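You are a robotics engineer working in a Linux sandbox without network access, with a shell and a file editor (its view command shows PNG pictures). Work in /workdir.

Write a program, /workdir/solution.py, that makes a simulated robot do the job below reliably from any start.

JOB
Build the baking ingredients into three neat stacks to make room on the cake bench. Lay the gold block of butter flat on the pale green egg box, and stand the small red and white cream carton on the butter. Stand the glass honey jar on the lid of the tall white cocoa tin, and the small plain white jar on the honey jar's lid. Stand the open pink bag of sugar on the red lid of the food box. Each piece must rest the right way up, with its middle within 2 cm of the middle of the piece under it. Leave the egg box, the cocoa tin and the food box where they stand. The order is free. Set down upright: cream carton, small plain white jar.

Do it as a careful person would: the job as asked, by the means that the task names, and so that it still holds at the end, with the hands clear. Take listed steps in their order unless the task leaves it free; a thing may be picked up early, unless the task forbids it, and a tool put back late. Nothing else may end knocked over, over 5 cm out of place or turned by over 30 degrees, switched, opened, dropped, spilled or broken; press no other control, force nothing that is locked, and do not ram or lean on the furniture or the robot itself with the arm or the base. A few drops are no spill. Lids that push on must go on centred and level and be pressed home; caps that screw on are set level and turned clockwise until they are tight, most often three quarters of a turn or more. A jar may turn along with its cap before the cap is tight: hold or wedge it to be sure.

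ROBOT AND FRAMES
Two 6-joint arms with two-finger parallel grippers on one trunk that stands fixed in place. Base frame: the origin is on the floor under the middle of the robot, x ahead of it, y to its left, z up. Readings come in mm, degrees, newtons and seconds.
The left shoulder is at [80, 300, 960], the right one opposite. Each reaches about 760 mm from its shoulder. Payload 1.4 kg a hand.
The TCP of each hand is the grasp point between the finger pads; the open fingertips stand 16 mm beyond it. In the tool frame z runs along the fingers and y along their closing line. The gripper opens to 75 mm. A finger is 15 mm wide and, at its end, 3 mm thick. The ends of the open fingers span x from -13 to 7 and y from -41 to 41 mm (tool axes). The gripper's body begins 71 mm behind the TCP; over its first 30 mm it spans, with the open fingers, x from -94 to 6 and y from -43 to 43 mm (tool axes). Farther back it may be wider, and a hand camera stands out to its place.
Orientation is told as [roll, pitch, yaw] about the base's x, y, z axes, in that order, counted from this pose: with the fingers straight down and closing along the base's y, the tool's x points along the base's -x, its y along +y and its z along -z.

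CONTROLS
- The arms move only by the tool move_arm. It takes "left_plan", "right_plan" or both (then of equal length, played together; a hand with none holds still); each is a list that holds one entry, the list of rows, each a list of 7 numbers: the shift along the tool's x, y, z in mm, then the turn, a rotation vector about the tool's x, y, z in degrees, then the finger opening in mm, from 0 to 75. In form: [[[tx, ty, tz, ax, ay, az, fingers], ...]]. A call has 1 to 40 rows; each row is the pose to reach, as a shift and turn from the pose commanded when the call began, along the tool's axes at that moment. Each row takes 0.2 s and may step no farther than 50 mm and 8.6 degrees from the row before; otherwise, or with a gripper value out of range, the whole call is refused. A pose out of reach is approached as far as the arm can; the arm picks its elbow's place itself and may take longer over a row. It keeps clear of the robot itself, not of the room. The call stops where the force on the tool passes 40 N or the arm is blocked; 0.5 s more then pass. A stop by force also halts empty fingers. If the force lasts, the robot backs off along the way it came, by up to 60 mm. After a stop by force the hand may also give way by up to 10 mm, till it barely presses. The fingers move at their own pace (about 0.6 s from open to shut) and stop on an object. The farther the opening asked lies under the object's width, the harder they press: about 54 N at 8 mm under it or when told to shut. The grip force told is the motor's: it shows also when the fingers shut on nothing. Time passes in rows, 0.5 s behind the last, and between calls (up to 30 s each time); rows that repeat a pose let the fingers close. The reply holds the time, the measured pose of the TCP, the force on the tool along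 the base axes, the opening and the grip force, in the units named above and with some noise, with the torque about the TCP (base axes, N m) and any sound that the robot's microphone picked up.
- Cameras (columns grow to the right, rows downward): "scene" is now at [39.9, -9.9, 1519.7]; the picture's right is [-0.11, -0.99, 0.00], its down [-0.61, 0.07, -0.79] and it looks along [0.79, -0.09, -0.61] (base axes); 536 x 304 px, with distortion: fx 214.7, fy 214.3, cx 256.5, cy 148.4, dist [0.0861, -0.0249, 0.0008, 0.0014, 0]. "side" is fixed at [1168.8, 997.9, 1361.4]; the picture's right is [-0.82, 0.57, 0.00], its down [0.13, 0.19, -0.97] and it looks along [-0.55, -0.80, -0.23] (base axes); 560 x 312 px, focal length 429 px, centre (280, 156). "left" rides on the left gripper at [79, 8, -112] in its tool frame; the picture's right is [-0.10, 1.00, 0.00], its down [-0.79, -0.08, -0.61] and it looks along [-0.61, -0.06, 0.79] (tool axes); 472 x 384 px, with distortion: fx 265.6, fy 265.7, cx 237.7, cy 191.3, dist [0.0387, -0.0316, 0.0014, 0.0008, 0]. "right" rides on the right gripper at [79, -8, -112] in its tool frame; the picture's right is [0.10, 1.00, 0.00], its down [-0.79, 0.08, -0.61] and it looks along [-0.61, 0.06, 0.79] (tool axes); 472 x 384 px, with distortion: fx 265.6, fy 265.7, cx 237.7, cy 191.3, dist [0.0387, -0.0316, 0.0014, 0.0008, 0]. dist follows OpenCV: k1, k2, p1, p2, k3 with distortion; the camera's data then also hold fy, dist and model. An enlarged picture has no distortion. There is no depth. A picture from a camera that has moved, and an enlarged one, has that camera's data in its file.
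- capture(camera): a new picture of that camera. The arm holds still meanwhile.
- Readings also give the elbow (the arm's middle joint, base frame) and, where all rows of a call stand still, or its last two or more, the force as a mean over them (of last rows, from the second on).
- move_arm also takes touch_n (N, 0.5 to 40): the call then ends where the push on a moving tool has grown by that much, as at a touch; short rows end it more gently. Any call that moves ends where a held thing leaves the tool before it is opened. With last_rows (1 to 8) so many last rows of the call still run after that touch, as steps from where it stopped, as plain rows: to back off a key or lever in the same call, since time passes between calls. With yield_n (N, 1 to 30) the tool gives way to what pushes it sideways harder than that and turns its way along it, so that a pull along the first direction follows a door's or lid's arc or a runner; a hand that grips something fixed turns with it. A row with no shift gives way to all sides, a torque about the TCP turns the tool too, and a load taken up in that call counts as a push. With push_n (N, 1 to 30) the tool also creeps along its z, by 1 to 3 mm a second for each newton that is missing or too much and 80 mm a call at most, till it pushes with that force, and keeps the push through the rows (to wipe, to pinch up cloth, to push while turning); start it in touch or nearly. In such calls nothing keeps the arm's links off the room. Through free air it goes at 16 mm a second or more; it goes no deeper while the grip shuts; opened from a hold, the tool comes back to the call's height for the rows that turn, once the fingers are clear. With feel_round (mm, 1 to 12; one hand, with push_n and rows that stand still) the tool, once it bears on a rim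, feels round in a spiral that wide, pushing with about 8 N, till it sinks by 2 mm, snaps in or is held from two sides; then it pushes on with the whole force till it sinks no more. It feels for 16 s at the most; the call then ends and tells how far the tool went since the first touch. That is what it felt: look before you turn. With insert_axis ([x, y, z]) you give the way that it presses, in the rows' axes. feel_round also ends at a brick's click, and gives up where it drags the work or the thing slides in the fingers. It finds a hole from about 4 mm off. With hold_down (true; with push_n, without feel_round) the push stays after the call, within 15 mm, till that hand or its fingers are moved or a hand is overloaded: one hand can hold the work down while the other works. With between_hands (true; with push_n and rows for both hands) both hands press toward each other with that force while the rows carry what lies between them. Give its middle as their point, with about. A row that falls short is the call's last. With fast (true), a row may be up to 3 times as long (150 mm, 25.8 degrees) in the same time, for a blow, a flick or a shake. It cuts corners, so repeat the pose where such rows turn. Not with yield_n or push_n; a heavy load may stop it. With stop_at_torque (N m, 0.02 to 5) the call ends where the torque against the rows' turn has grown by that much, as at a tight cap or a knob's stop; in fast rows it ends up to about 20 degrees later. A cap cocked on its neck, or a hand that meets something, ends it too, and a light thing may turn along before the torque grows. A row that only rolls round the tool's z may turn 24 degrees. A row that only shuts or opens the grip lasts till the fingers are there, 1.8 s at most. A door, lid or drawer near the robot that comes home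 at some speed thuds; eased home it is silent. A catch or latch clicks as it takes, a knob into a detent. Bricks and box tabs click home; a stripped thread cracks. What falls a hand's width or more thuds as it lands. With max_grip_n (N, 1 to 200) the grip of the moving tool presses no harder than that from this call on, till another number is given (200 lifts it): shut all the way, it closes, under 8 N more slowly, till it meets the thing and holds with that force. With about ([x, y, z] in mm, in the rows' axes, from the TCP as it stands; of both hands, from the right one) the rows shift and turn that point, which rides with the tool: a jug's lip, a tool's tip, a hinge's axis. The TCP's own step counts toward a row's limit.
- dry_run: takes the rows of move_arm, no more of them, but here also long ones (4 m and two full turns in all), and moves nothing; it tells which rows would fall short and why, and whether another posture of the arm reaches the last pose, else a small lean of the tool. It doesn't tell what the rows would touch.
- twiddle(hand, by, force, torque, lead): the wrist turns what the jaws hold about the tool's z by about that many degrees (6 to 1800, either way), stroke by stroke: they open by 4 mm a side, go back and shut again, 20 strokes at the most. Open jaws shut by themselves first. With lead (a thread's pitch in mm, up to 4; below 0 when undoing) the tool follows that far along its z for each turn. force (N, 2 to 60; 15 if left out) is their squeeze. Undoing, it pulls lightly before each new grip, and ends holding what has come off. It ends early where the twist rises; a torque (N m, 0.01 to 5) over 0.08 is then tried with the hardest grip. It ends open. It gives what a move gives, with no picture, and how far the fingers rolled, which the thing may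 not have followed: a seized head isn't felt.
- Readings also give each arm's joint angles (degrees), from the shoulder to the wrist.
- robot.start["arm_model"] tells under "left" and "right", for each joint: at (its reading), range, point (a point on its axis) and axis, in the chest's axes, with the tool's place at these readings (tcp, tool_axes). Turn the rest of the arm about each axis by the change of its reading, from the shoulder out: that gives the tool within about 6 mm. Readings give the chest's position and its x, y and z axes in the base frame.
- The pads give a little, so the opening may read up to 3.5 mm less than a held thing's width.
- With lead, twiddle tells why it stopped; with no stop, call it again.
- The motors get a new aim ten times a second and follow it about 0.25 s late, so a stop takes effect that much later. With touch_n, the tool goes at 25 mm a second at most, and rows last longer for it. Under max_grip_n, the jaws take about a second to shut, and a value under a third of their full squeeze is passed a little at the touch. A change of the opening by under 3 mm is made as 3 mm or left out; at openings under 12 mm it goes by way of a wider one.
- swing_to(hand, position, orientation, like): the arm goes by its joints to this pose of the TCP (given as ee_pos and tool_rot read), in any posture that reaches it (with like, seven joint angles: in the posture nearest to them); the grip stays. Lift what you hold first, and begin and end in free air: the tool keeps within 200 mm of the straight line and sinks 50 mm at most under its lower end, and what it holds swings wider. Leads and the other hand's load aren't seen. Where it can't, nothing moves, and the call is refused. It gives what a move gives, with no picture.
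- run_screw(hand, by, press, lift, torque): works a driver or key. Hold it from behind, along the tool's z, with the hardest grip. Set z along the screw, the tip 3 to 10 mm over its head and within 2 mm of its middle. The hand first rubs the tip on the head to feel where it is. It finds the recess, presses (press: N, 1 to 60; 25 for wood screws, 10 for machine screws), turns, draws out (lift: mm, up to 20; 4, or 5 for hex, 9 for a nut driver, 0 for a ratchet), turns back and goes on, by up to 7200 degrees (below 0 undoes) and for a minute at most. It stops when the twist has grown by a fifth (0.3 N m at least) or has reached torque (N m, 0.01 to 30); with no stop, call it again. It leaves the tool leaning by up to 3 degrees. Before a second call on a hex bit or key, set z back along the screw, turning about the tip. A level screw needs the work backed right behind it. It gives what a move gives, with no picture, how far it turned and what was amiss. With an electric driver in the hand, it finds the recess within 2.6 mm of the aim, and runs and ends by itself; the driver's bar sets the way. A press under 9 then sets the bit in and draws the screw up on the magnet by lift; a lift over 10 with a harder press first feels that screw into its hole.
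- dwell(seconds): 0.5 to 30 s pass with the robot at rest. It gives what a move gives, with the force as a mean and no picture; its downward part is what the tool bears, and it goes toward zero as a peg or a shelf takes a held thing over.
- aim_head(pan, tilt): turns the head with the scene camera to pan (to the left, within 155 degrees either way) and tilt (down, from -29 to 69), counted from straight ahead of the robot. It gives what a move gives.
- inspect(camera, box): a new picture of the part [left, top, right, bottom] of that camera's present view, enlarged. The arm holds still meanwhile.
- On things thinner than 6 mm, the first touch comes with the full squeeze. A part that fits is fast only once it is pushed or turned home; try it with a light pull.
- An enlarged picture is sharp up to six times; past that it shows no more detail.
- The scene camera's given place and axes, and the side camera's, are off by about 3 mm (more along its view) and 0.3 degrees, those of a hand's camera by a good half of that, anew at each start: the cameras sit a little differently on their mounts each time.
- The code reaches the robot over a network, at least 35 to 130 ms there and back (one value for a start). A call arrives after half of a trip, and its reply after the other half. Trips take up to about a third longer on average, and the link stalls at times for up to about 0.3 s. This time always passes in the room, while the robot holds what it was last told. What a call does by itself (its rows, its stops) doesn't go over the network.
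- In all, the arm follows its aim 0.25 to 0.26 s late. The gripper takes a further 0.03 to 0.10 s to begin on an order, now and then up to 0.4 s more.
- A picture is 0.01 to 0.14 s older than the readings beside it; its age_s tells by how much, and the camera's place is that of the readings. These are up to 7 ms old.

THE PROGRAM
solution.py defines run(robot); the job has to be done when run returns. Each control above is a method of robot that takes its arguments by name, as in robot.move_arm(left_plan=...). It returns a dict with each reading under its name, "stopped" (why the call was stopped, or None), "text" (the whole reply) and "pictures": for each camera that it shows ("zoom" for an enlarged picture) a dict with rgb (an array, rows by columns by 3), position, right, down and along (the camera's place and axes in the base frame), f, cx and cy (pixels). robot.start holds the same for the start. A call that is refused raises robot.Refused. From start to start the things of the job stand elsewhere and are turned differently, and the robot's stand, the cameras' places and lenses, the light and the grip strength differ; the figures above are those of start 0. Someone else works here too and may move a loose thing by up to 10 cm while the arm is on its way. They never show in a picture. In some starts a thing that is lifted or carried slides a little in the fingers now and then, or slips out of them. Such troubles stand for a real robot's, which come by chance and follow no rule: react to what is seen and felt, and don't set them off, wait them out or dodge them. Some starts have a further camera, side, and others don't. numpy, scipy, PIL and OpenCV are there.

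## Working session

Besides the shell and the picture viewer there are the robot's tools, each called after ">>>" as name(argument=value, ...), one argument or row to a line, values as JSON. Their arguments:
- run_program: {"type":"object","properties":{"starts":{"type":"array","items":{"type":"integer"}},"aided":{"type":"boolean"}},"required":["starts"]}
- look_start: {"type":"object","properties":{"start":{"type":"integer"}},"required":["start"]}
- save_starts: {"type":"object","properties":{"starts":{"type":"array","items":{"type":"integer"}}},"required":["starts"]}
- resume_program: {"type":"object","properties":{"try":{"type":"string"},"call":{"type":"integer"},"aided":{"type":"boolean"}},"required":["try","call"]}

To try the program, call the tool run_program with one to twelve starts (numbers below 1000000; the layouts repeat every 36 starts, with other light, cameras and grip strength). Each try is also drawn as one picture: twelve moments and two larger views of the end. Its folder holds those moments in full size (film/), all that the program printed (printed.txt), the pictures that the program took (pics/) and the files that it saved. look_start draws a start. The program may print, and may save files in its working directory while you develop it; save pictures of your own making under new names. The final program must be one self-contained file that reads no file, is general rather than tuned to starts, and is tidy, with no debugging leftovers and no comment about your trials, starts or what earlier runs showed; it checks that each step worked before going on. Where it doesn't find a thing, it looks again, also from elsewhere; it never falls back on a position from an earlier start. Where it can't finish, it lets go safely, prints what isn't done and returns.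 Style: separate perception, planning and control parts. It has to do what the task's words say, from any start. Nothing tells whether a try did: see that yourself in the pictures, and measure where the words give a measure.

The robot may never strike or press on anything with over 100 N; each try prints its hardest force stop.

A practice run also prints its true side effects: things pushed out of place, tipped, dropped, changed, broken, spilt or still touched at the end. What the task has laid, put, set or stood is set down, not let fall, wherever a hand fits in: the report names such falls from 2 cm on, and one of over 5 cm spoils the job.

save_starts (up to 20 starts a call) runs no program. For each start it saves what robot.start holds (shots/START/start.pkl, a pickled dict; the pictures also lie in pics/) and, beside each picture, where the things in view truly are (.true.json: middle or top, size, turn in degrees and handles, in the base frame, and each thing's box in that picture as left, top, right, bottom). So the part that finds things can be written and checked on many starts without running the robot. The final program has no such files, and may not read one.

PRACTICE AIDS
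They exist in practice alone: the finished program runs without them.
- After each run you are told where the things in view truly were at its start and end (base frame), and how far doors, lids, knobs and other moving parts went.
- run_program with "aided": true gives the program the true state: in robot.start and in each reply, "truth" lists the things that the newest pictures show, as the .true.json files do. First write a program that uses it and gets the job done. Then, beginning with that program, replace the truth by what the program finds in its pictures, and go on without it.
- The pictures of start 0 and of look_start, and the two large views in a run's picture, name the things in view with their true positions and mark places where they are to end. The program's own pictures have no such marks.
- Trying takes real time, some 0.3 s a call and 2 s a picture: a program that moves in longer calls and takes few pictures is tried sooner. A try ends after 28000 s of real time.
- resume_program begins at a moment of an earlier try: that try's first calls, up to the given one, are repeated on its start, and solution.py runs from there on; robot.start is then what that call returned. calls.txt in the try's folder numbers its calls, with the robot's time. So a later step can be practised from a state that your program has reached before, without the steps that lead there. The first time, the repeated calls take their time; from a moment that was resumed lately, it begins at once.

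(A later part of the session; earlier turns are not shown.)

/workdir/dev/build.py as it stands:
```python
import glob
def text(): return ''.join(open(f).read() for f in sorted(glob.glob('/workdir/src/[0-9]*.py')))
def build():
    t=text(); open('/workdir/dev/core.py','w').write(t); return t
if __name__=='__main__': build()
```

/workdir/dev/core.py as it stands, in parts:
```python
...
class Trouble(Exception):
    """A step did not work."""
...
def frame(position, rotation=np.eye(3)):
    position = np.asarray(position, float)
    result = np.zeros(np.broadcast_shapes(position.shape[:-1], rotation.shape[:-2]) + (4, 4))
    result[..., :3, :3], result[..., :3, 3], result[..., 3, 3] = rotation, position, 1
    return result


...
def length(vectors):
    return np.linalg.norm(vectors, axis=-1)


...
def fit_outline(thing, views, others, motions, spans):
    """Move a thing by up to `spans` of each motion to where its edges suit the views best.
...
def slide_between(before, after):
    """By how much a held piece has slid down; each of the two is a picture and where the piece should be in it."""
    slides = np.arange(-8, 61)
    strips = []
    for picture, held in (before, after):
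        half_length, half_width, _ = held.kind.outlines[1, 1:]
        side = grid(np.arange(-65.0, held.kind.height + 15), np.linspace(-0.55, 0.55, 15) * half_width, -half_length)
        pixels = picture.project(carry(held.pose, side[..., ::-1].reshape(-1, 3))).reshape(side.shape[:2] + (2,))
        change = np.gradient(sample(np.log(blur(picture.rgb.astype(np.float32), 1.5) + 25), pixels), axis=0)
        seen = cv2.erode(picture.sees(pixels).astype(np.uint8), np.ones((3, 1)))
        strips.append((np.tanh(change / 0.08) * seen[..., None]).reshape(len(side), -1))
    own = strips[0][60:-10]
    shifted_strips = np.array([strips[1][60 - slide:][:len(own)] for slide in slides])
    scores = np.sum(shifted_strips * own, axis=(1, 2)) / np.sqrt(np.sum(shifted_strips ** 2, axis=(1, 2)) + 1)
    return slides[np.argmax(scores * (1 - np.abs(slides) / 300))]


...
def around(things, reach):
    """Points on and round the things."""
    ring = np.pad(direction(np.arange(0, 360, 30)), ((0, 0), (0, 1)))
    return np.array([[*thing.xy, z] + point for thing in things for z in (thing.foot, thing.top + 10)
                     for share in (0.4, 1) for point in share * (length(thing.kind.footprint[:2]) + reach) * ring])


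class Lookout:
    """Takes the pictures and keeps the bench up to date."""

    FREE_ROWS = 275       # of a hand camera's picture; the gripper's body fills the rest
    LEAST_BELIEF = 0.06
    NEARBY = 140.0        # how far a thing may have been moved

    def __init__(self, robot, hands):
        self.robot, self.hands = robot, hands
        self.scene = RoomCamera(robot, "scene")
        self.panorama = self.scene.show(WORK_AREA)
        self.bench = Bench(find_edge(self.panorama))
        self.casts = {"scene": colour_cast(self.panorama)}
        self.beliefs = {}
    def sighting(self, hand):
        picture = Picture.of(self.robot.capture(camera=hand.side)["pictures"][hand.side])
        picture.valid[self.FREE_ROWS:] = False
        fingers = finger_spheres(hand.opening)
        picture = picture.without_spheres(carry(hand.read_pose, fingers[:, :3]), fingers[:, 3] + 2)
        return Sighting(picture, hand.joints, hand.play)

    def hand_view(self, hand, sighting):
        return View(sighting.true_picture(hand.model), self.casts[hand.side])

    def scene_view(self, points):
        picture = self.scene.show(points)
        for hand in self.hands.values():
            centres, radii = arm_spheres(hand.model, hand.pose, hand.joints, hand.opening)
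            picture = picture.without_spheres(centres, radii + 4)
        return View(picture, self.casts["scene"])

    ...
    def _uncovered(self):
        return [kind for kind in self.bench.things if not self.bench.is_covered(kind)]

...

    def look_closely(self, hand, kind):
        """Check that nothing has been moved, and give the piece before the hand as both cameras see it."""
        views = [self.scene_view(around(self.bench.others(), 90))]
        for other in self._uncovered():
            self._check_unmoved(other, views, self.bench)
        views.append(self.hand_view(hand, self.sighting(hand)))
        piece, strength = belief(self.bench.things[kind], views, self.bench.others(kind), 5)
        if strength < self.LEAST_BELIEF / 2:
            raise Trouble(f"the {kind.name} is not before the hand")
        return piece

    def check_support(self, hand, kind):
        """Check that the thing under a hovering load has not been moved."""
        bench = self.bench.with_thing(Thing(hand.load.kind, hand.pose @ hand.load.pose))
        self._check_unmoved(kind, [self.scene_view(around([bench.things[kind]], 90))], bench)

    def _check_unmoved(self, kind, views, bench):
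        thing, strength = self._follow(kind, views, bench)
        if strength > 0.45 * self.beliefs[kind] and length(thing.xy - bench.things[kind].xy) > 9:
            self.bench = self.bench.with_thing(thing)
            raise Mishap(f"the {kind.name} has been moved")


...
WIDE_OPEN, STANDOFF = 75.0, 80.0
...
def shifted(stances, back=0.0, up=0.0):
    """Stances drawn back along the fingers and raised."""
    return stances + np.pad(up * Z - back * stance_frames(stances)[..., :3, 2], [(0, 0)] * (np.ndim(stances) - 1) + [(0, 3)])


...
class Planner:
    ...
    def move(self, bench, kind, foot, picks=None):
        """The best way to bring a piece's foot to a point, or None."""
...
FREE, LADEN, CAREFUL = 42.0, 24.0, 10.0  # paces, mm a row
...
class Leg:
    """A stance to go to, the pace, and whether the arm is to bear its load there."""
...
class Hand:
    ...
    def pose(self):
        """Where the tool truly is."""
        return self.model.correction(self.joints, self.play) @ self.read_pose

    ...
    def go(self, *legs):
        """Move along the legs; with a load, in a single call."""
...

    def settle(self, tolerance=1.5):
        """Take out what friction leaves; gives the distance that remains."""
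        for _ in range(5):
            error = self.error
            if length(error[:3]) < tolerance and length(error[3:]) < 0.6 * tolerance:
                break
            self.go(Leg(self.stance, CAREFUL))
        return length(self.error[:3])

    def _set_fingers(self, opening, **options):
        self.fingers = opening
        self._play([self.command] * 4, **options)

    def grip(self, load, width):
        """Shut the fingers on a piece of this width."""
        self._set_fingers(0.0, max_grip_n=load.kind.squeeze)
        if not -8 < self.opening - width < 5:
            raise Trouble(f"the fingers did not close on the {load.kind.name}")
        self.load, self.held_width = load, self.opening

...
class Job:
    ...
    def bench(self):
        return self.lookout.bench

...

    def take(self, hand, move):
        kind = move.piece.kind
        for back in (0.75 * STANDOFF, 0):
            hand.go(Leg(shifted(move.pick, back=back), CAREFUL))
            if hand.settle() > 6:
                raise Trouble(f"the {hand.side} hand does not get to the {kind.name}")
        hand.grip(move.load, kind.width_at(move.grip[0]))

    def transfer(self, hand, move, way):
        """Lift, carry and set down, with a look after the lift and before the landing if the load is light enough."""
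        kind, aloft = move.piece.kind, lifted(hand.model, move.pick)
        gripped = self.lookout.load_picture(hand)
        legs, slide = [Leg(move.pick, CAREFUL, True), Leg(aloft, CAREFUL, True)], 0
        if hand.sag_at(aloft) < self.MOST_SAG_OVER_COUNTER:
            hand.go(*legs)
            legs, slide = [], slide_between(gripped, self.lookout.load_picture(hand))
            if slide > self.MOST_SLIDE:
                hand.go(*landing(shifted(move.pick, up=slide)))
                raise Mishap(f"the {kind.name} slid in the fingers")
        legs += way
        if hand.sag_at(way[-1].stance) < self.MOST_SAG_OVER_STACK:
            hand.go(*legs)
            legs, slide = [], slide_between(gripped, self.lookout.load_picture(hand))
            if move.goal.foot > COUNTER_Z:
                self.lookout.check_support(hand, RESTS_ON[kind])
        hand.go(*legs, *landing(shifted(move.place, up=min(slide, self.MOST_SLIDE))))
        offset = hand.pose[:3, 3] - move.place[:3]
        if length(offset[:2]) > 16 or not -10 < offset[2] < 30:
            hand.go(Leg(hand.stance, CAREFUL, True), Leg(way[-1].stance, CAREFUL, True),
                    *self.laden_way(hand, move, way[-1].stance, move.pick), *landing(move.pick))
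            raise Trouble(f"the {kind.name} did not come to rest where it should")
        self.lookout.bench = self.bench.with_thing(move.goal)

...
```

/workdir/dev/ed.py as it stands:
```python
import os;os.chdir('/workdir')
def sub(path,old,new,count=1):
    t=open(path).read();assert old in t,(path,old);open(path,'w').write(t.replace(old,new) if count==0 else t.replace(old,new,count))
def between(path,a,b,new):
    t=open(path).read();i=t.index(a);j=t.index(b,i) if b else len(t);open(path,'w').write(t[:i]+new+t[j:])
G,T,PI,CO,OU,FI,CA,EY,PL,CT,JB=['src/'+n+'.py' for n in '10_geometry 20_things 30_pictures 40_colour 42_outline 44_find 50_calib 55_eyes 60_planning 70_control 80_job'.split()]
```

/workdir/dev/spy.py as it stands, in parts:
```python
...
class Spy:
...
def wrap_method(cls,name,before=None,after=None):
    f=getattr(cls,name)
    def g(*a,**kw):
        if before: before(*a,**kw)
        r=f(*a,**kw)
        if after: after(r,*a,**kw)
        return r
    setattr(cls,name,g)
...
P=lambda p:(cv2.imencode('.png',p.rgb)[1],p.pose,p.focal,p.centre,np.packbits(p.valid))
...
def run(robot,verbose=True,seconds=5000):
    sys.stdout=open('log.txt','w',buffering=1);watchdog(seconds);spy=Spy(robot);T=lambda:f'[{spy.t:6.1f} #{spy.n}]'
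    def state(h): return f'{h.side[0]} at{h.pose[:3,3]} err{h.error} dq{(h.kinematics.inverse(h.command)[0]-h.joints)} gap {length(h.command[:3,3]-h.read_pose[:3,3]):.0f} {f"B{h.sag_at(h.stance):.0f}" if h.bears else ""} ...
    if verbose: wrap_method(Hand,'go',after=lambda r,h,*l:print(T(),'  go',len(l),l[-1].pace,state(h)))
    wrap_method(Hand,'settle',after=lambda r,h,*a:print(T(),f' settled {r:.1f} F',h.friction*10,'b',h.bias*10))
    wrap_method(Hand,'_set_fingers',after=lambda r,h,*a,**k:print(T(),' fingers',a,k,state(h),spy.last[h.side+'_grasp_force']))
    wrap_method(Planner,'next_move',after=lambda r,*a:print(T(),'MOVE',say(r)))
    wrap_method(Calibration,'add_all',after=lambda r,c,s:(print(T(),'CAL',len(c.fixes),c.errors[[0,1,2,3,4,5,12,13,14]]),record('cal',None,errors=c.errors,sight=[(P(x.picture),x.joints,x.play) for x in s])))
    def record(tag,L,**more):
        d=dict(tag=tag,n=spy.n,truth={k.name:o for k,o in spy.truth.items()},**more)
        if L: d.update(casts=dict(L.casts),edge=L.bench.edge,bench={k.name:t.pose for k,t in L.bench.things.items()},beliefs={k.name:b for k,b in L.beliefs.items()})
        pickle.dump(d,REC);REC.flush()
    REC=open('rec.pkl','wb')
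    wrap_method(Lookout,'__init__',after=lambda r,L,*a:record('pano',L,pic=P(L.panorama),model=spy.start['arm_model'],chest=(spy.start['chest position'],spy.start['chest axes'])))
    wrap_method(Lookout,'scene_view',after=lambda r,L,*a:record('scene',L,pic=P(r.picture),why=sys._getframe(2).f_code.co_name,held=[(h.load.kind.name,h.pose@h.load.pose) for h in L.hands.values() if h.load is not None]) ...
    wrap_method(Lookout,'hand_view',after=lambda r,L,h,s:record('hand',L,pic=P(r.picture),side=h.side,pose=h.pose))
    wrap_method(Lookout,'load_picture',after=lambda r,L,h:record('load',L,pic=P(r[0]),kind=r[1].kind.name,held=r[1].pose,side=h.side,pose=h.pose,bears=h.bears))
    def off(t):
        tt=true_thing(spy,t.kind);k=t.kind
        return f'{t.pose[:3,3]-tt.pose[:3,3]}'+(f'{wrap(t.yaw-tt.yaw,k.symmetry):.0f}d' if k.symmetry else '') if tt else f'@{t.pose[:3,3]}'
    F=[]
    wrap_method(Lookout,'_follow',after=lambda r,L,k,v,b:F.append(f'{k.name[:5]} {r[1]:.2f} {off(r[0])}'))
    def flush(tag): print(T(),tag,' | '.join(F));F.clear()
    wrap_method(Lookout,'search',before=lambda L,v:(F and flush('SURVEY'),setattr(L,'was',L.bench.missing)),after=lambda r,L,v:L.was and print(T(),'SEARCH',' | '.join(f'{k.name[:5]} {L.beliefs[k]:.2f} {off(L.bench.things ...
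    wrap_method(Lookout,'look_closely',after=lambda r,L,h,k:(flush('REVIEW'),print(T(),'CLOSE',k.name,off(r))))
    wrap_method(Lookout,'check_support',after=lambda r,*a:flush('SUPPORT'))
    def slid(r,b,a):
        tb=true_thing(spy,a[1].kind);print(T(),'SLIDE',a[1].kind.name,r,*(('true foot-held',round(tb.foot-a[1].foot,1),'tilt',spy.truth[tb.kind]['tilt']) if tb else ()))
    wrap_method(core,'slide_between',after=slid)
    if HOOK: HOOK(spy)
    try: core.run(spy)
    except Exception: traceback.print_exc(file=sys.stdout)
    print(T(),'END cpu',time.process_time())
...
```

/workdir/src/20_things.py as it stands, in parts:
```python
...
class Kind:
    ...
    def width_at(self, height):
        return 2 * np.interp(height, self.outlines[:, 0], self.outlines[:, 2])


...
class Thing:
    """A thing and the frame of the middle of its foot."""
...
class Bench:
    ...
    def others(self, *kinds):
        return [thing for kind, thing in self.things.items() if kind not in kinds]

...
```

```bash
cd /workdir/dev; python3 - <<'EOF'
from ed import *
between(EY,'    def look_closely','    def check_support','''    def look_closely(self, hand, kind):
        """Check that nothing has been moved, and give the piece before the hand, placed sideways by the hand's camera."""
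        views = [self.scene_view(around(self.bench.others(), 90))]
        for other in self._uncovered():
            self._check_unmoved(other, views, self.bench)
        piece, sideways = self.bench.things[kind], hand.pose[:3, 1] * [1, 1, 0]
        motions = np.pad([sideways, np.cross(sideways, Z), Z], ((0, 0), (0, 3)))
        seen, edges = fit_outline(piece, [self.hand_view(hand, self.sighting(hand))], self.bench.others(kind), motions, [5] * 3)
        if edges < self.LEAST_EDGES:
            raise Trouble(f"the {kind.name} is not before the hand")
        return Thing(kind, frame(sideways * ((seen.middle - piece.middle) @ sideways)) @ piece.pose)

''')
sub(EY,"    LEAST_BELIEF = 0.06\n","    LEAST_BELIEF, LEAST_EDGES = 0.06, 0.09\n")
sub(FI,'''    slides = np.arange(-8, 61)
''','''    if before[1].kind.blank:
        return 0
    slides = np.arange(-8, 61)
''')
between(CT,'    def settle','    def _set_fingers','''    def settle(self, tolerance=1.5):
        """Take out what friction leaves; gives the distance that remains."""
        for _ in range(4):
            error = self.error
            if length(error[:3]) < tolerance and length(error[3:]) < 0.6 * tolerance:
                break
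            self.go(Leg(self.stance, CAREFUL))
        return length(self.error[:3])

    def close_in(self, stance):
        """Go where the fingers may touch something, which must not be learnt as friction; gives the distance that remains."""
        learnt = self.friction, self.bias
        self.go(Leg(stance, CAREFUL))
        distance = self.settle(2.0)
        self.friction, self.bias = learnt
        return distance

''')
between(JB,'    def take','    def transfer','''    def take(self, hand, move):
        kind = move.piece.kind
        hand.go(Leg(shifted(move.pick, back=0.75 * STANDOFF), CAREFUL))
        if hand.settle() > 6 or hand.close_in(move.pick) > 6:
            raise Trouble(f"the {hand.side} hand does not get to the {kind.name}")
        hand.grip(move.load, kind.width_at(move.grip[0]))

''')
sub('dev/spy.py',"    wrap_method(Lookout,'look_closely',after=lambda r,L,h,k:(flush('REVIEW'),print(T(),'CLOSE',k.name,off(r))))","""    Q=[];wrap_method(core,'fit_outline',after=lambda r,*a:Q.append(r[1]))
    wrap_method(Lookout,'look_closely',after=lambda r,L,h,k:(flush('REVIEW'),print(T(),'CLOSE',k.name,h.side,off(r),f'lat {(r.middle-L.bench.things[k].middle)@h.pose[:3,1]:.1f} edges {Q[-1]:.2f}')))""")
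sub('dev/spy.py',"c.errors[[0,1,2,3,4,5,12,13,14]]","c.errors[[0,1,2,3,4,5,12,13,14,15,16]]")
sub('dev/spy.py',"record('hand',L,pic=P(r.picture),side=h.side,pose=h.pose)","record('hand',L,pic=P(r.picture),side=h.side,pose=h.pose,joints=s.joints,play=s.play,read=s.picture.pose)")
EOF
python3 build.py; cat > ../solution.py <<'EOF'
import sys; sys.path.insert(0,'/workdir/dev')
import spy
def run(robot): spy.run(robot)
EOF
export OMP_NUM_THREADS=1; timeout 550 python3 mock2.py 16 2>&1 | tail -5; tail -12 ../tmp/mock_start16/log.txt | cut -c1-200
```

```text
[ 149.0 #121]   go 1 42.0 r at[ 455.9 -309.9 1200.6] err[-0.9 -0.1 -0.6 -0.1  0.4 -0.2] dq[ 0.6  0.9 -1.   0.9  0.   0.9] gap 5  open 75.0 f[ 0.4 -1.3  0.8]
[ 151.5 #124]   go 1 42.0 r at[ 413.1 -409.2 1213.5] err[ 1.9 -0.8 -3.5 -0.3  0.7 -0.6] dq[ 1.  -0.1  0.2  0.4  1.   0.7] gap 5  open 75.0 f[ 0.4 -1.3  0.8]
[ 157.4 #127]   go 1 42.0 r at[ 132.3 -522.7 1026.7] err[-2.3  2.7  3.3 -1.   0.  -0. ] dq[ 0.7 -0.7  0.8  0.7  0.5  0.7] gap 7  open 75.0 f[ 0.4 -1.3  0.8]
[ 157.4 #127] CAL 0 [0. 0. 0. 0. 0. 0. 0. 0. 0. 0. 0.]
[ 157.4 #138] SEARCH food  0.68 [6. 2. 0.]0d | egg b 0.27 [7.5 4.  0. ]0d | cream 0.42 [4.9 5.8 0. ]4d | bag o 0.43 [3.  3.7 0. ]1d | butte 0.65 [5.2 6.6 0. ]2d | cocoa 0.62 [3.5 3.5 0. ] | honey 0.19
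[ 157.4 #138] MOVE None
Not done: the bag of sugar does not stand on the middle of the food box.
Not done: the butter does not stand on the middle of the egg box.
Not done: the cream carton does not stand on the middle of the butter.
Not done: the honey jar does not stand on the middle of the cocoa tin.
Not done: the small jar does not stand on the middle of the honey jar.
[ 157.4 #138] END cpu 9.930769134
```

```bash
cd /workdir/dev; cat mock2.py | cut -c1-220; grep -n "Trace" -A12 ../tmp/mock_start16/log.txt | head -30
```

```text
"""Dev-only: an ideal arm, to catch coding errors."""
import sys,os,pickle,json; sys.path.insert(0,'/workdir/dev'); sys.path.insert(0,'/workdir')
import build; build.build()
from core import *
class Mock:
    class Refused(Exception): pass
    def __init__(s,n):
        s.start=pickle.load(open(f'/workdir/shots/{n}/start.pkl','rb'));s.r=dict(s.start,stopped=None);s.n=n
        s.c={a:frame(s.r[a+'_ee_pos'],Rotation.from_euler('xyz',s.r[a+'_tool_rot'],degrees=True).as_matrix()@FINGERS_DOWN) for a in SIDES}
        s.start['truth']=json.load(open(f'/workdir/shots/{n}/pics/000_scene.true.json'))['things']
    def put(s,a):
        s.r[a+'_ee_pos']=list(s.c[a][:3,3]);s.r[a+'_tool_rot']=list(Rotation.from_matrix(s.c[a][:3,:3]@FINGERS_DOWN).as_euler('xyz',degrees=True))
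    def move_arm(s,**kw):
        for a in SIDES:
            if a+'_plan' in kw:
                rows=kw[a+'_plan'][0];assert len(rows)<=40,len(rows);s.r['time_s']+=.2*len(rows)+.5
                s.c[a]=s.c[a]@nudge(np.array(rows[-1][:6]));s.put(a);s.r[a+'_opening']=max(rows[-1][6],58)
        return dict(s.r)
    def swing_to(s,**kw): return dict(s.r)
    def capture(s,camera): return {'pictures':{camera:s.start['pictures'][camera]}}
    def inspect(s,camera,box): return {'pictures':{'zoom':s.start['pictures'][camera]}}
    def dwell(s,seconds): return dict(s.r)
if __name__=='__main__':
    import solution; d=f'/workdir/tmp/mock_start{sys.argv[1]}';os.makedirs(d,exist_ok=True);os.chdir(d); solution.run(Mock(int(sys.argv[1])))
```

```bash
cd /workdir/dev; sed -i "s/^if __name__=='__main__':/if __name__=='__main__':\n    Job.LEAST_FIXES=0;Lookout.LEAST_EDGES=-1;Job.MOST_MOVES=2/" mock2.py; export OMP_NUM_THREADS=1; timeout 550 python3 mock2.py 16 2>&1 | tail -5; grep -v "  go " ../tmp/mock_start16/log.txt | tail -22 | cut -c1-160
```

```text
[  90.7 #94]  settled 1.4 F [ 1.3  0.7  9.2 13.5  1.6  4.4] b [ 6.4 -0.9 -5.3  8.   7.4  8. ]
[  97.0 #99]  settled 2.0 F [ 1.5  1.9  5.6 10.7  1.4  3.9] b [ 6.2 -0.1 -7.9  8.   8.   8. ]
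[  98.3 #100]  fingers (0.0,) {'max_grip_n': 50} r at[532.9 -27.7 987. ] err[ 0.1 -0.6 -2.  -0.2  0.3 -0.1] dq[ 0.6  0.2 -1.3  2.   0.9  1.1] gap 6  open 58 f[ 
[ 115.9 #105]  fingers (75.0,) {} r at[524.9 -35.9 971. ] err[ 3.9  2.4  0.5 -0.7  0.8 -0.3] dq[ 0.7  0.  -1.2  2.   0.9  1.1] gap 7  open 75.0 f[ 0.4 -1.3  0.8
Trying again: the bag of sugar did not come to rest where it should.
[ 124.3 #116] SURVEY food  0.68 [6. 2. 0.]0d | egg b 0.27 [7.5 4.  0. ]0d | cream 0.42 [4.9 5.8 0. ]4d | bag o 0.43 [3.  3.7 0. ]1d | butte 0.65 [5.2 6.6 0. ]2d
[ 124.3 #116] MOVE bag of sugar:left grip[75. 18. 95.] pick[515.  -28.6 985.    1. ] place[ 698.4  -34.3 1053.   -12. ] cost 5.1
[ 133.2 #121]  settled 2.6 F [17.   2.4  6.8 17.   7.1 11.1] b [ 8.  -8.   1.7  8.   8.   8. ]
[ 133.2 #130] REVIEW food  0.68 [6. 2. 0.]0d | egg b 0.27 [7.5 4.  0. ]0d | cream 0.42 [4.9 5.8 0. ]4d | bag o 0.43 [3.  3.7 0. ]1d | butte 0.65 [5.2 6.6 0. ]2d
[ 133.2 #130] CLOSE bag of sugar left [3.  3.7 0. ]1d lat 0.0 edges 0.00
[ 138.1 #135]  settled 2.5 F [17.   1.8  2.1 17.   6.6 11.5] b [ 8.  -8.  -1.8  8.   8.   8. ]
[ 144.4 #140]  settled 2.6 F [17.   0.8  0.6 12.3  5.6  8.1] b [ 8.  -7.9 -0.3  8.   8.   8. ]
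[ 145.7 #141]  fingers (0.0,) {'max_grip_n': 50} l at[516.6 -26.7 985.8] err[-1.6 -1.9 -0.8  0.   0.2 -0.2] dq[ 2.5 -0.8 -0.1  2.2  1.3  1.7] gap 22  open 58 f[
[ 163.3 #146]  fingers (75.0,) {} l at[534.4  -3.7 988.7] err[-18.7 -21.6 -10.3   2.4   2.1  -2. ] dq[ 2.5 -0.8  0.2  1.9  1.4  1.5] gap 22  open 75.0 f[-1.1  0
Trying again: the bag of sugar did not come to rest where it should.
[ 171.7 #157] SURVEY food  0.68 [6. 2. 0.]0d | egg b 0.27 [7.5 4.  0. ]0d | cream 0.42 [4.9 5.8 0. ]4d | bag o 0.43 [3.  3.7 0. ]1d | butte 0.65 [5.2 6.6 0. ]2d
Not done: the bag of sugar does not stand on the middle of the food box.
Not done: the butter does not stand on the middle of the egg box.
Not done: the cream carton does not stand on the middle of the butter.
Not done: the honey jar does not stand on the middle of the cocoa tin.
Not done: the small jar does not stand on the middle of the honey jar.
[ 171.7 #157] END cpu 26.521199846
```

>>> run_program(
  starts=[5,9,16,18,36,39,42,47,37,38],
  aided=true,
)

```text
start 5: the program ran to its end; ended at 378 s after 253 calls; force stops 0; side effects: none; picture: runs/023_start5/film.png
truly, at the start (base frame, mm): butter pack middle [505.0, 24.0, 930.0], turned 0.0 degrees; egg box middle [635.0, 135.0, 945.0], turned -81.0 degrees; light cream carton middle [518.0, 219.0, 976.0], turned 123.0 degrees; honey jar middle [534.0, -218.0, 958.0], turned 8.0 degrees; lid middle [652.0, -257.0, 1030.0], turned 19.0 degrees; small jar middle [530.0, -330.0, 943.0], turned -90.0 degrees; lid middle [534.0, -218.0, 1002.0], turned 8.0 degrees; bag of sugar middle [527.0, -98.0, 979.0], turned 0.0 degrees; lid middle [660.0, -90.0, 969.0], turned -90.0 degrees; jar lid middle [530.0, -330.0, 973.0], turned -90.0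 degrees; lid middle [518.0, 219.0, 1041.0], turned 123.0 degrees; cocoa tin middle [652.0, -257.0, 973.0], turned 19.0 degrees; top tool unit drawer middle [662.0, -335.0, 780.0], slid to 0.0 (shut 0.0, open 475.0); food box middle [660.0, -90.0, 940.0], turned -90.0 degrees; left tin cupboard door middle [464.0, 414.0, 511.0], turned to 0.0 degrees (shut 0.0, open 108.0); second tool unit drawer middle [662.0, -335.0, 636.0], slid to 0.0 (shut 0.0, open 475.0)
truly, at the end (base frame, mm): butter pack middle [635.0, 135.0, 1000.0], turned 24.0 degrees; egg box middle [635.0, 135.0, 945.0], turned -81.0 degrees; light cream carton middle [632.0, 139.0, 1086.0], turned 72.0 degrees; honey jar middle [652.0, -256.0, 1087.0], turned 11.0 degrees; lid middle [652.0, -257.0, 1030.0], turned 19.0 degrees; small jar middle [651.0, -255.0, 1172.0], turned -78.0 degrees; lid middle [652.0, -256.0, 1132.0], turned 11.0 degrees; bag of sugar middle [658.0, -89.0, 1047.0], turned 18.0 degrees; lid middle [660.0, -90.0, 969.0], turned -90.0 degrees
truly, parts that move: top tool unit drawer slides from 0 (shut) to 475 (open) mm: 0 at the start, 0 to 0 on the way, 0 at the end; left tin cupboard door turns from 0 (shut) to 108 (open) degrees: 0 at the start, 0 to 0 on the way, 0 at the end; second tool unit drawer slides from 0 (shut) to 475 (open) mm: 0 at the start, 0 to 0 on the way, 0 at the end; turntable plate turns from 0 (shut) to 360 (open) degrees: 0 at the start, 0 to 0 on the way, 0 at the end

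start 9: the program ran to its end; ended at 518 s after 334 calls; force stops 0; side effects: gum jar tipped; gum jar was dropped, not set down; picture: runs/023_start9/film.png
truly, at the start (base frame, mm): butter pack middle [530.0, 142.0, 930.0], turned 0.0 degrees; egg box middle [677.0, 257.0, 945.0], turned -92.0 degrees; light cream carton middle [530.0, 268.0, 976.0], turned 139.0 degrees; honey jar middle [560.0, -130.0, 958.0], turned -90.0 degrees; lid middle [680.0, -214.0, 1030.0], turned -94.0 degrees; lid middle [560.0, -130.0, 1002.0], turned -90.0 degrees; bag of sugar middle [597.0, -46.0, 979.0], turned 0.0 degrees; lid middle [710.0, 10.0, 969.0], turned -90.0 degrees; jar lid middle [580.0, -230.0, 973.0], turned -90.0 degrees; lid middle [530.0, 268.0, 1041.0], turned 139.0 degrees; cocoa tin middle [680.0, -214.0, 973.0], turned -94.0 degrees; top tool unit drawer middle [712.0, -235.0, 780.0], slid to 0.0 (shut 0.0, open 475.0); second tool unit drawer middle [712.0, -235.0, 636.0], slid to 0.0 (shut 0.0, open 475.0); right tin cupboard door middle [514.0, 216.0, 511.0], turned to 0.0 degrees (shut 0.0, open 108.0); food box middle [710.0, 10.0, 940.0], turned -90.0 degrees
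truly, at the end (base frame, mm): butter pack middle [675.0, 260.0, 1000.0], turned 48.0 degrees; egg box middle [677.0, 257.0, 945.0], turned -91.0 degrees; light cream carton middle [669.0, 261.0, 1086.0], turned -180.0 degrees; honey jar middle [560.0, -130.0, 958.0], turned -90.0 degrees; lid middle [680.0, -214.0, 1030.0], turned -94.0 degrees; small jar middle [598.0, -199.0, 946.0], turned -117.0 degrees; lid middle [560.0, -130.0, 1002.0], turned -90.0 degrees; bag of sugar middle [708.0, 11.0, 1047.0], turned 25.0 degrees; lid middle [710.0, 10.0, 969.0], turned -90.0 degrees
truly, parts that move: top tool unit drawer slides from 0 (shut) to 475 (open) mm: 0 at the start, 0 to 0 on the way, 0 at the end; second tool unit drawer slides from 0 (shut) to 475 (open) mm: 0 at the start, 0 to 0 on the way, 0 at the end; right tin cupboard door turns from 0 (shut) to 108 (open) degrees: 0 at the start, 0 to 0 on the way, 0 at the end; turntable plate turns from 0 (shut) to 360 (open) degrees: 0 at the start, 0 to 0 on the way, 0 at the end

start 16: the program ran to its end; ended at 368 s after 246 calls; force stops 0; side effects: none; picture: runs/023_start16/film.png
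truly, at the start (base frame, mm): butter pack middle [553.0, 75.0, 930.0], turned 0.0 degrees; egg box middle [683.0, 279.0, 945.0], turned 157.0 degrees; light cream carton middle [539.0, 253.0, 976.0], turned 178.0 degrees; honey jar middle [586.0, -129.0, 958.0], turned 31.0 degrees; lid middle [695.0, -274.0, 1030.0], turned -15.0 degrees; small jar middle [580.0, -280.0, 943.0], turned -90.0 degrees; lid middle [586.0, -129.0, 1002.0], turned 31.0 degrees; bag of sugar middle [530.0, -32.0, 979.0], turned 0.0 degrees; lid middle [710.0, -40.0, 969.0], turned -90.0 degrees; jar lid middle [580.0, -280.0, 973.0], turned -90.0 degrees; lid middle [539.0, 253.0, 1041.0], turned 178.0 degrees; cocoa tin middle [695.0, -274.0, 973.0], turned -15.0 degrees; top tool unit drawer middle [712.0, -285.0, 780.0], slid to 0.0 (shut 0.0, open 475.0); second tool unit drawer middle [712.0, -285.0, 636.0], slid to 0.0 (shut 0.0, open 475.0); food box middle [710.0, -40.0, 940.0], turned -90.0 degrees; right tin cupboard door middle [514.0, 166.0, 511.0], turned to 0.0 degrees (shut 0.0, open 108.0)
truly, at the end (base frame, mm): butter pack middle [682.0, 281.0, 1000.0], turned -48.0 degrees; egg box middle [683.0, 279.0, 945.0], turned 157.0 degrees; light cream carton middle [682.0, 283.0, 1086.0], turned 179.0 degrees; honey jar middle [694.0, -277.0, 1087.0], turned 31.0 degrees; lid middle [695.0, -274.0, 1030.0], turned -15.0 degrees; small jar middle [696.0, -281.0, 1172.0], turned -84.0 degrees; lid middle [694.0, -277.0, 1132.0], turned 31.0 degrees; bag of sugar middle [713.0, -47.0, 1047.0], turned 5.0 degrees; lid middle [710.0, -40.0, 969.0], turned -90.0 degrees
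truly, parts that move: top tool unit drawer slides from 0 (shut) to 475 (open) mm: 0 at the start, 0 to 0 on the way, 0 at the end; second tool unit drawer slides from 0 (shut) to 475 (open) mm: 0 at the start, 0 to 0 on the way, 0 at the end; right tin cupboard door turns from 0 (shut) to 108 (open) degrees: 0 at the start, 0 to 0 on the way, 0 at the end; turntable plate turns from 0 (shut) to 360 (open) degrees: 0 at the start, 0 to 0 on the way, 0 at the end

start 18: the program ran to its end; ended at 360 s after 246 calls; force stops 0; side effects: none; picture: runs/023_start18/film.png
truly, at the start (base frame, mm): butter pack middle [554.0, -12.0, 930.0], turned 0.0 degrees; egg box middle [561.0, 116.0, 945.0], turned 167.0 degrees; light cream carton middle [524.0, 271.0, 976.0], turned -10.0 degrees; honey jar middle [560.0, -230.0, 958.0], turned -90.0 degrees; lid middle [685.0, -320.0, 1030.0], turned -109.0 degrees; small jar middle [580.0, -330.0, 943.0], turned -90.0 degrees; lid middle [560.0, -230.0, 1002.0], turned -90.0 degrees; bag of sugar middle [549.0, -151.0, 979.0], turned 0.0 degrees; lid middle [710.0, -90.0, 969.0], turned -90.0 degrees; jar lid middle [580.0, -330.0, 973.0], turned -90.0 degrees; lid middle [524.0, 271.0, 1041.0], turned -10.0 degrees; cocoa tin middle [685.0, -320.0, 973.0], turned -109.0 degrees; top tool unit drawer middle [712.0, -335.0, 780.0], slid to 0.0 (shut 0.0, open 475.0); food box middle [710.0, -90.0, 940.0], turned -90.0 degrees; second tool unit drawer middle [712.0, -335.0, 636.0], slid to 0.0 (shut 0.0, open 475.0); left tin cupboard door middle [514.0, 414.0, 511.0], turned to 0.0 degrees (shut 0.0, open 108.0)
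truly, at the end (base frame, mm): butter pack middle [562.0, 115.0, 1000.0], turned 43.0 degrees; egg box middle [561.0, 116.0, 945.0], turned 167.0 degrees; light cream carton middle [562.0, 116.0, 1086.0], turned -17.0 degrees; honey jar middle [683.0, -322.0, 1087.0], turned -96.0 degrees; lid middle [685.0, -320.0, 1030.0], turned -109.0 degrees; small jar middle [688.0, -329.0, 1172.0], turned -84.0 degrees; lid middle [683.0, -322.0, 1132.0], turned -96.0 degrees; bag of sugar middle [711.0, -94.0, 1047.0], turned 18.0 degrees; lid middle [711.0, -90.0, 969.0], turned -90.0 degrees
truly, parts that move: top tool unit drawer slides from 0 (shut) to 475 (open) mm: 0 at the start, 0 to 0 on the way, 0 at the end; second tool unit drawer slides from 0 (shut) to 475 (open) mm: 0 at the start, 0 to 0 on the way, 0 at the end; left tin cupboard door turns from 0 (shut) to 108 (open) degrees: 0 at the start, 0 to 0 on the way, 0 at the end; turntable plate turns from 0 (shut) to 360 (open) degrees: 0 at the start, 0 to 0 on the way, 0 at the end

start 36: the program ran to its end; ended at 269 s after 178 calls; force stops 0; side effects: none; picture: runs/023_start36/film.png
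truly, at the start (base frame, mm): butter pack middle [515.0, 21.0, 930.0], turned 0.0 degrees; egg box middle [551.0, 128.0, 945.0], turned 0.0 degrees; light cream carton middle [563.0, 272.0, 976.0], turned 133.0 degrees; honey jar middle [541.0, -211.0, 958.0], turned -40.0 degrees; lid middle [677.0, -300.0, 1030.0], turned 132.0 degrees; small jar middle [580.0, -330.0, 943.0], turned -90.0 degrees; lid middle [541.0, -211.0, 1002.0], turned -40.0 degrees; bag of sugar middle [526.0, -85.0, 979.0], turned 0.0 degrees; lid middle [710.0, -90.0, 969.0], turned -90.0 degrees; jar lid middle [580.0, -330.0, 973.0], turned -90.0 degrees; cocoa tin middle [677.0, -300.0, 973.0], turned 132.0 degrees; lid middle [563.0, 272.0, 1041.0], turned 133.0 degrees; top tool unit drawer middle [712.0, -335.0, 780.0], slid to 0.0 (shut 0.0, open 475.0); food box middle [710.0, -90.0, 940.0], turned -90.0 degrees; second tool unit drawer middle [712.0, -335.0, 636.0], slid to 0.0 (shut 0.0, open 475.0); left tin cupboard door middle [514.0, 414.0, 511.0], turned to 0.0 degrees (shut 0.0, open 108.0)
truly, at the end (base frame, mm): butter pack middle [515.0, 21.0, 930.0], turned 0.0 degrees; egg box middle [551.0, 128.0, 945.0], turned 0.0 degrees; light cream carton middle [563.0, 272.0, 976.0], turned 133.0 degrees; honey jar middle [674.0, -297.0, 1087.0], turned -52.0 degrees; lid middle [677.0, -300.0, 1030.0], turned 132.0 degrees; small jar middle [677.0, -300.0, 1172.0], turned -84.0 degrees; lid middle [674.0, -297.0, 1132.0], turned -52.0 degrees; bag of sugar middle [709.0, -89.0, 1047.0], turned 18.0 degrees; lid middle [710.0, -90.0, 969.0], turned -90.0 degrees
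truly, parts that move: top tool unit drawer slides from 0 (shut) to 475 (open) mm: 0 at the start, 0 to 0 on the way, 0 at the end; second tool unit drawer slides from 0 (shut) to 475 (open) mm: 0 at the start, 0 to 0 on the way, 0 at the end; left tin cupboard door turns from 0 (shut) to 108 (open) degrees: 0 at the start, 0 to 0 on the way, 0 at the end; turntable plate turns from 0 (shut) to 360 (open) degrees: 0 at the start, 0 to 0 on the way, 0 at the end

start 39: the program ran to its end; ended at 157 s after 109 calls; force stops 0; side effects: none; picture: runs/023_start39/film.png
truly, at the start (base frame, mm): butter pack middle [472.0, 62.0, 930.0], turned 0.0 degrees; egg box middle [585.0, 187.0, 945.0], turned -91.0 degrees; light cream carton middle [477.0, 161.0, 976.0], turned -39.0 degrees; honey jar middle [492.0, -154.0, 958.0], turned -124.0 degrees; lid middle [614.0, -197.0, 1030.0], turned -178.0 degrees; small jar middle [530.0, -280.0, 943.0], turned -90.0 degrees; lid middle [492.0, -154.0, 1002.0], turned -124.0 degrees; bag of sugar middle [479.0, -25.0, 979.0], turned 0.0 degrees; lid middle [660.0, -40.0, 969.0], turned -90.0 degrees; jar lid middle [530.0, -280.0, 973.0], turned -90.0 degrees; lid middle [477.0, 161.0, 1041.0], turned -39.0 degrees; cocoa tin middle [614.0, -197.0, 973.0], turned -178.0 degrees; top tool unit drawer middle [662.0, -285.0, 780.0], slid to 0.0 (shut 0.0, open 475.0); second tool unit drawer middle [662.0, -285.0, 636.0], slid to 0.0 (shut 0.0, open 475.0); right tin cupboard door middle [464.0, 166.0, 511.0], turned to 0.0 degrees (shut 0.0, open 108.0); food box middle [660.0, -40.0, 940.0], turned -90.0 degrees
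truly, at the end (base frame, mm): butter pack middle [472.0, 62.0, 930.0], turned 0.0 degrees; egg box middle [585.0, 187.0, 945.0], turned -91.0 degrees; light cream carton middle [477.0, 161.0, 976.0], turned -39.0 degrees; honey jar middle [492.0, -154.0, 958.0], turned -124.0 degrees; lid middle [614.0, -197.0, 1030.0], turned -178.0 degrees; small jar middle [530.0, -280.0, 943.0], turned -90.0 degrees; lid middle [492.0, -154.0, 1002.0], turned -124.0 degrees; bag of sugar middle [479.0, -25.0, 979.0], turned 0.0 degrees; lid middle [660.0, -40.0, 969.0], turned -90.0 degrees; lid middle [477.0, 161.0, 1041.0], turned -39.0 degrees
truly, parts that move: top tool unit drawer slides from 0 (shut) to 475 (open) mm: 0 at the start, 0 to 0 on the way, 0 at the end; second tool unit drawer slides from 0 (shut) to 475 (open) mm: 0 at the start, 0 to 0 on the way, 0 at the end; right tin cupboard door turns from 0 (shut) to 108 (open) degrees: 0 at the start, 0 to 0 on the way, 0 at the end; turntable plate turns from 0 (shut) to 360 (open) degrees: 0 at the start, 0 to 0 on the way, 0 at the end

start 42: the program ran to its end; ended at 411 s after 253 calls; force stops 0; side effects: none; picture: runs/023_start42/film.png
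truly, at the start (base frame, mm): butter pack middle [513.0, 207.0, 930.0], turned 0.0 degrees; egg box middle [670.0, 284.0, 945.0], turned -109.0 degrees; light cream carton middle [509.0, 289.0, 976.0], turned -90.0 degrees; honey jar middle [519.0, -114.0, 958.0], turned 31.0 degrees; lid middle [684.0, -135.0, 1030.0], turned 80.0 degrees; small jar middle [580.0, -230.0, 943.0], turned -90.0 degrees; lid middle [519.0, -114.0, 1002.0], turned 31.0 degrees; bag of sugar middle [595.0, -16.0, 979.0], turned 0.0 degrees; lid middle [710.0, 10.0, 969.0], turned -90.0 degrees; jar lid middle [580.0, -230.0, 973.0], turned -90.0 degrees; lid middle [509.0, 289.0, 1041.0], turned -90.0 degrees; top tool unit drawer middle [712.0, -235.0, 780.0], slid to 0.0 (shut 0.0, open 475.0); cocoa tin middle [684.0, -135.0, 973.0], turned 80.0 degrees; second tool unit drawer middle [712.0, -235.0, 636.0], slid to 0.0 (shut 0.0, open 475.0); right tin cupboard door middle [514.0, 216.0, 511.0], turned to 0.0 degrees (shut 0.0, open 108.0); food box middle [710.0, 10.0, 940.0], turned -90.0 degrees
truly, at the end (base frame, mm): butter pack middle [673.0, 287.0, 1000.0], turned -53.0 degrees; egg box middle [670.0, 284.0, 945.0], turned -109.0 degrees; light cream carton middle [675.0, 289.0, 1086.0], turned -90.0 degrees; honey jar middle [684.0, -135.0, 1087.0], turned 26.0 degrees; lid middle [684.0, -135.0, 1030.0], turned 80.0 degrees; small jar middle [689.0, -139.0, 1172.0], turned -78.0 degrees; lid middle [684.0, -135.0, 1132.0], turned 26.0 degrees; bag of sugar middle [714.0, 10.0, 1047.0], turned -25.0 degrees; lid middle [710.0, 10.0, 969.0], turned -90.0 degrees
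truly, parts that move: top tool unit drawer slides from 0 (shut) to 475 (open) mm: 0 at the start, 0 to 0 on the way, 0 at the end; second tool unit drawer slides from 0 (shut) to 475 (open) mm: 0 at the start, 0 to 0 on the way, 0 at the end; right tin cupboard door turns from 0 (shut) to 108 (open) degrees: 0 at the start, 0 to 0 on the way, 0 at the end; turntable plate turns from 0 (shut) to 360 (open) degrees: 0 at the start, 0 to 0 on the way, 0 at the end

start 47: the program ran to its end; ended at 885 s after 576 calls; force stops 0; side effects: none; picture: runs/023_start47/film.png
truly, at the start (base frame, mm): butter pack middle [568.0, 35.0, 930.0], turned 0.0 degrees; egg box middle [639.0, 284.0, 945.0], turned -47.0 degrees; light cream carton middle [521.0, 133.0, 976.0], turned -106.0 degrees; honey jar middle [548.0, -163.0, 958.0], turned 137.0 degrees; lid middle [677.0, -337.0, 1030.0], turned 36.0 degrees; small jar middle [580.0, -280.0, 943.0], turned -90.0 degrees; lid middle [548.0, -163.0, 1002.0], turned 137.0 degrees; bag of sugar middle [555.0, -49.0, 979.0], turned 0.0 degrees; lid middle [710.0, -40.0, 969.0], turned -90.0 degrees; jar lid middle [580.0, -280.0, 973.0], turned -90.0 degrees; lid middle [521.0, 133.0, 1041.0], turned -106.0 degrees; cocoa tin middle [677.0, -337.0, 973.0], turned 36.0 degrees; top tool unit drawer middle [712.0, -285.0, 780.0], slid to 0.0 (shut 0.0, open 475.0); second tool unit drawer middle [712.0, -285.0, 636.0], slid to 0.0 (shut 0.0, open 475.0); food box middle [710.0, -40.0, 940.0], turned -90.0 degrees; right tin cupboard door middle [514.0, 166.0, 511.0], turned to 0.0 degrees (shut 0.0, open 108.0)
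truly, at the end (base frame, mm): butter pack middle [568.0, 35.0, 930.0], turned 0.0 degrees; egg box middle [639.0, 284.0, 945.0], turned -47.0 degrees; light cream carton middle [521.0, 133.0, 976.0], turned -106.0 degrees; honey jar middle [676.0, -338.0, 1087.0], turned 113.0 degrees; lid middle [677.0, -337.0, 1030.0], turned 36.0 degrees; small jar middle [576.0, -299.0, 943.0], turned -88.0 degrees; lid middle [676.0, -338.0, 1132.0], turned 113.0 degrees; bag of sugar middle [710.0, -38.0, 1047.0], turned 24.0 degrees; lid middle [709.0, -41.0, 969.0], turned -90.0 degrees
truly, parts that move: top tool unit drawer slides from 0 (shut) to 475 (open) mm: 0 at the start, 0 to 0 on the way, 0 at the end; second tool unit drawer slides from 0 (shut) to 475 (open) mm: 0 at the start, 0 to 0 on the way, 0 at the end; right tin cupboard door turns from 0 (shut) to 108 (open) degrees: 0 at the start, 0 to 0 on the way, 0 at the end; turntable plate turns from 0 (shut) to 360 (open) degrees: 0 at the start, 0 to 0 on the way, 0 at the end

start 37: the program ran to its end; ended at 474 s after 304 calls; force stops 0; side effects: none; picture: runs/023_start37/film.png
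truly, at the start (base frame, mm): butter pack middle [494.0, 47.0, 930.0], turned 0.0 degrees; egg box middle [538.0, 161.0, 945.0], turned -176.0 degrees; light cream carton middle [452.0, 273.0, 976.0], turned -109.0 degrees; honey jar middle [424.0, -159.0, 958.0], turned -133.0 degrees; lid middle [573.0, -355.0, 1030.0], turned 156.0 degrees; small jar middle [480.0, -280.0, 943.0], turned -90.0 degrees; lid middle [424.0, -159.0, 1002.0], turned -133.0 degrees; bag of sugar middle [442.0, -57.0, 979.0], turned 0.0 degrees; lid middle [610.0, -40.0, 969.0], turned -90.0 degrees; jar lid middle [480.0, -280.0, 973.0], turned -90.0 degrees; lid middle [452.0, 273.0, 1041.0], turned -109.0 degrees; cocoa tin middle [573.0, -355.0, 973.0], turned 156.0 degrees; top tool unit drawer middle [612.0, -285.0, 780.0], slid to 0.0 (shut 0.0, open 475.0); second tool unit drawer middle [612.0, -285.0, 636.0], slid to 0.0 (shut 0.0, open 475.0); left tin cupboard door middle [414.0, 464.0, 511.0], turned to 0.0 degrees (shut 0.0, open 108.0); food box middle [610.0, -40.0, 940.0], turned -90.0 degrees
truly, at the end (base frame, mm): butter pack middle [535.0, 160.0, 1000.0], turned 47.0 degrees; egg box middle [538.0, 161.0, 945.0], turned -176.0 degrees; light cream carton middle [539.0, 161.0, 1086.0], turned -108.0 degrees; honey jar middle [576.0, -356.0, 1087.0], turned -167.0 degrees; lid middle [573.0, -355.0, 1030.0], turned 156.0 degrees; small jar middle [577.0, -357.0, 1172.0], turned -102.0 degrees; lid middle [576.0, -356.0, 1132.0], turned -167.0 degrees; bag of sugar middle [611.0, -43.0, 1047.0], turned 24.0 degrees; lid middle [610.0, -40.0, 969.0], turned -90.0 degrees
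truly, parts that move: top tool unit drawer slides from 0 (shut) to 475 (open) mm: 0 at the start, 0 to 0 on the way, 0 at the end; second tool unit drawer slides from 0 (shut) to 475 (open) mm: 0 at the start, 0 to 0 on the way, 0 at the end; left tin cupboard door turns from 0 (shut) to 108 (open) degrees: 0 at the start, 0 to 0 on the way, 0 at the end; turntable plate turns from 0 (shut) to 360 (open) degrees: 0 at the start, 0 to 0 on the way, 0 at the end

start 38: the program ran to its end; ended at 367 s after 222 calls; force stops 0; side effects: none; picture: runs/023_start38/film.png
truly, at the start (base frame, mm): butter pack middle [494.0, 49.0, 930.0], turned 0.0 degrees; egg box middle [630.0, 174.0, 945.0], turned -82.0 degrees; light cream carton middle [465.0, 150.0, 976.0], turned -44.0 degrees; honey jar middle [454.0, -152.0, 958.0], turned -96.0 degrees; lid middle [615.0, -240.0, 1030.0], turned 173.0 degrees; small jar middle [530.0, -330.0, 943.0], turned -90.0 degrees; lid middle [454.0, -152.0, 1002.0], turned -96.0 degrees; bag of sugar middle [551.0, -85.0, 979.0], turned 0.0 degrees; lid middle [660.0, -90.0, 969.0], turned -90.0 degrees; jar lid middle [530.0, -330.0, 973.0], turned -90.0 degrees; lid middle [465.0, 150.0, 1041.0], turned -44.0 degrees; cocoa tin middle [615.0, -240.0, 973.0], turned 173.0 degrees; top tool unit drawer middle [662.0, -335.0, 780.0], slid to 0.0 (shut 0.0, open 475.0); food box middle [660.0, -90.0, 940.0], turned -90.0 degrees; left tin cupboard door middle [464.0, 414.0, 511.0], turned to 0.0 degrees (shut 0.0, open 108.0); second tool unit drawer middle [662.0, -335.0, 636.0], slid to 0.0 (shut 0.0, open 475.0)
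truly, at the end (base frame, mm): butter pack middle [634.0, 175.0, 1000.0], turned -36.0 degrees; egg box middle [630.0, 174.0, 945.0], turned -82.0 degrees; light cream carton middle [635.0, 176.0, 1086.0], turned -11.0 degrees; honey jar middle [617.0, -239.0, 1087.0], turned -108.0 degrees; lid middle [615.0, -240.0, 1030.0], turned 173.0 degrees; small jar middle [622.0, -244.0, 1172.0], turned -78.0 degrees; lid middle [617.0, -239.0, 1132.0], turned -108.0 degrees; bag of sugar middle [661.0, -94.0, 1047.0], turned 18.0 degrees; lid middle [659.0, -90.0, 969.0], turned -90.0 degrees
truly, parts that move: top tool unit drawer slides from 0 (shut) to 475 (open) mm: 0 at the start, 0 to 0 on the way, 0 at the end; left tin cupboard door turns from 0 (shut) to 108 (open) degrees: 0 at the start, 0 to 0 on the way, 0 at the end; second tool unit drawer slides from 0 (shut) to 475 (open) mm: 0 at the start, 0 to 0 on the way, 0 at the end; turntable plate turns from 0 (shut) to 360 (open) degrees: 0 at the start, 0 to 0 on the way, 0 at the end
```

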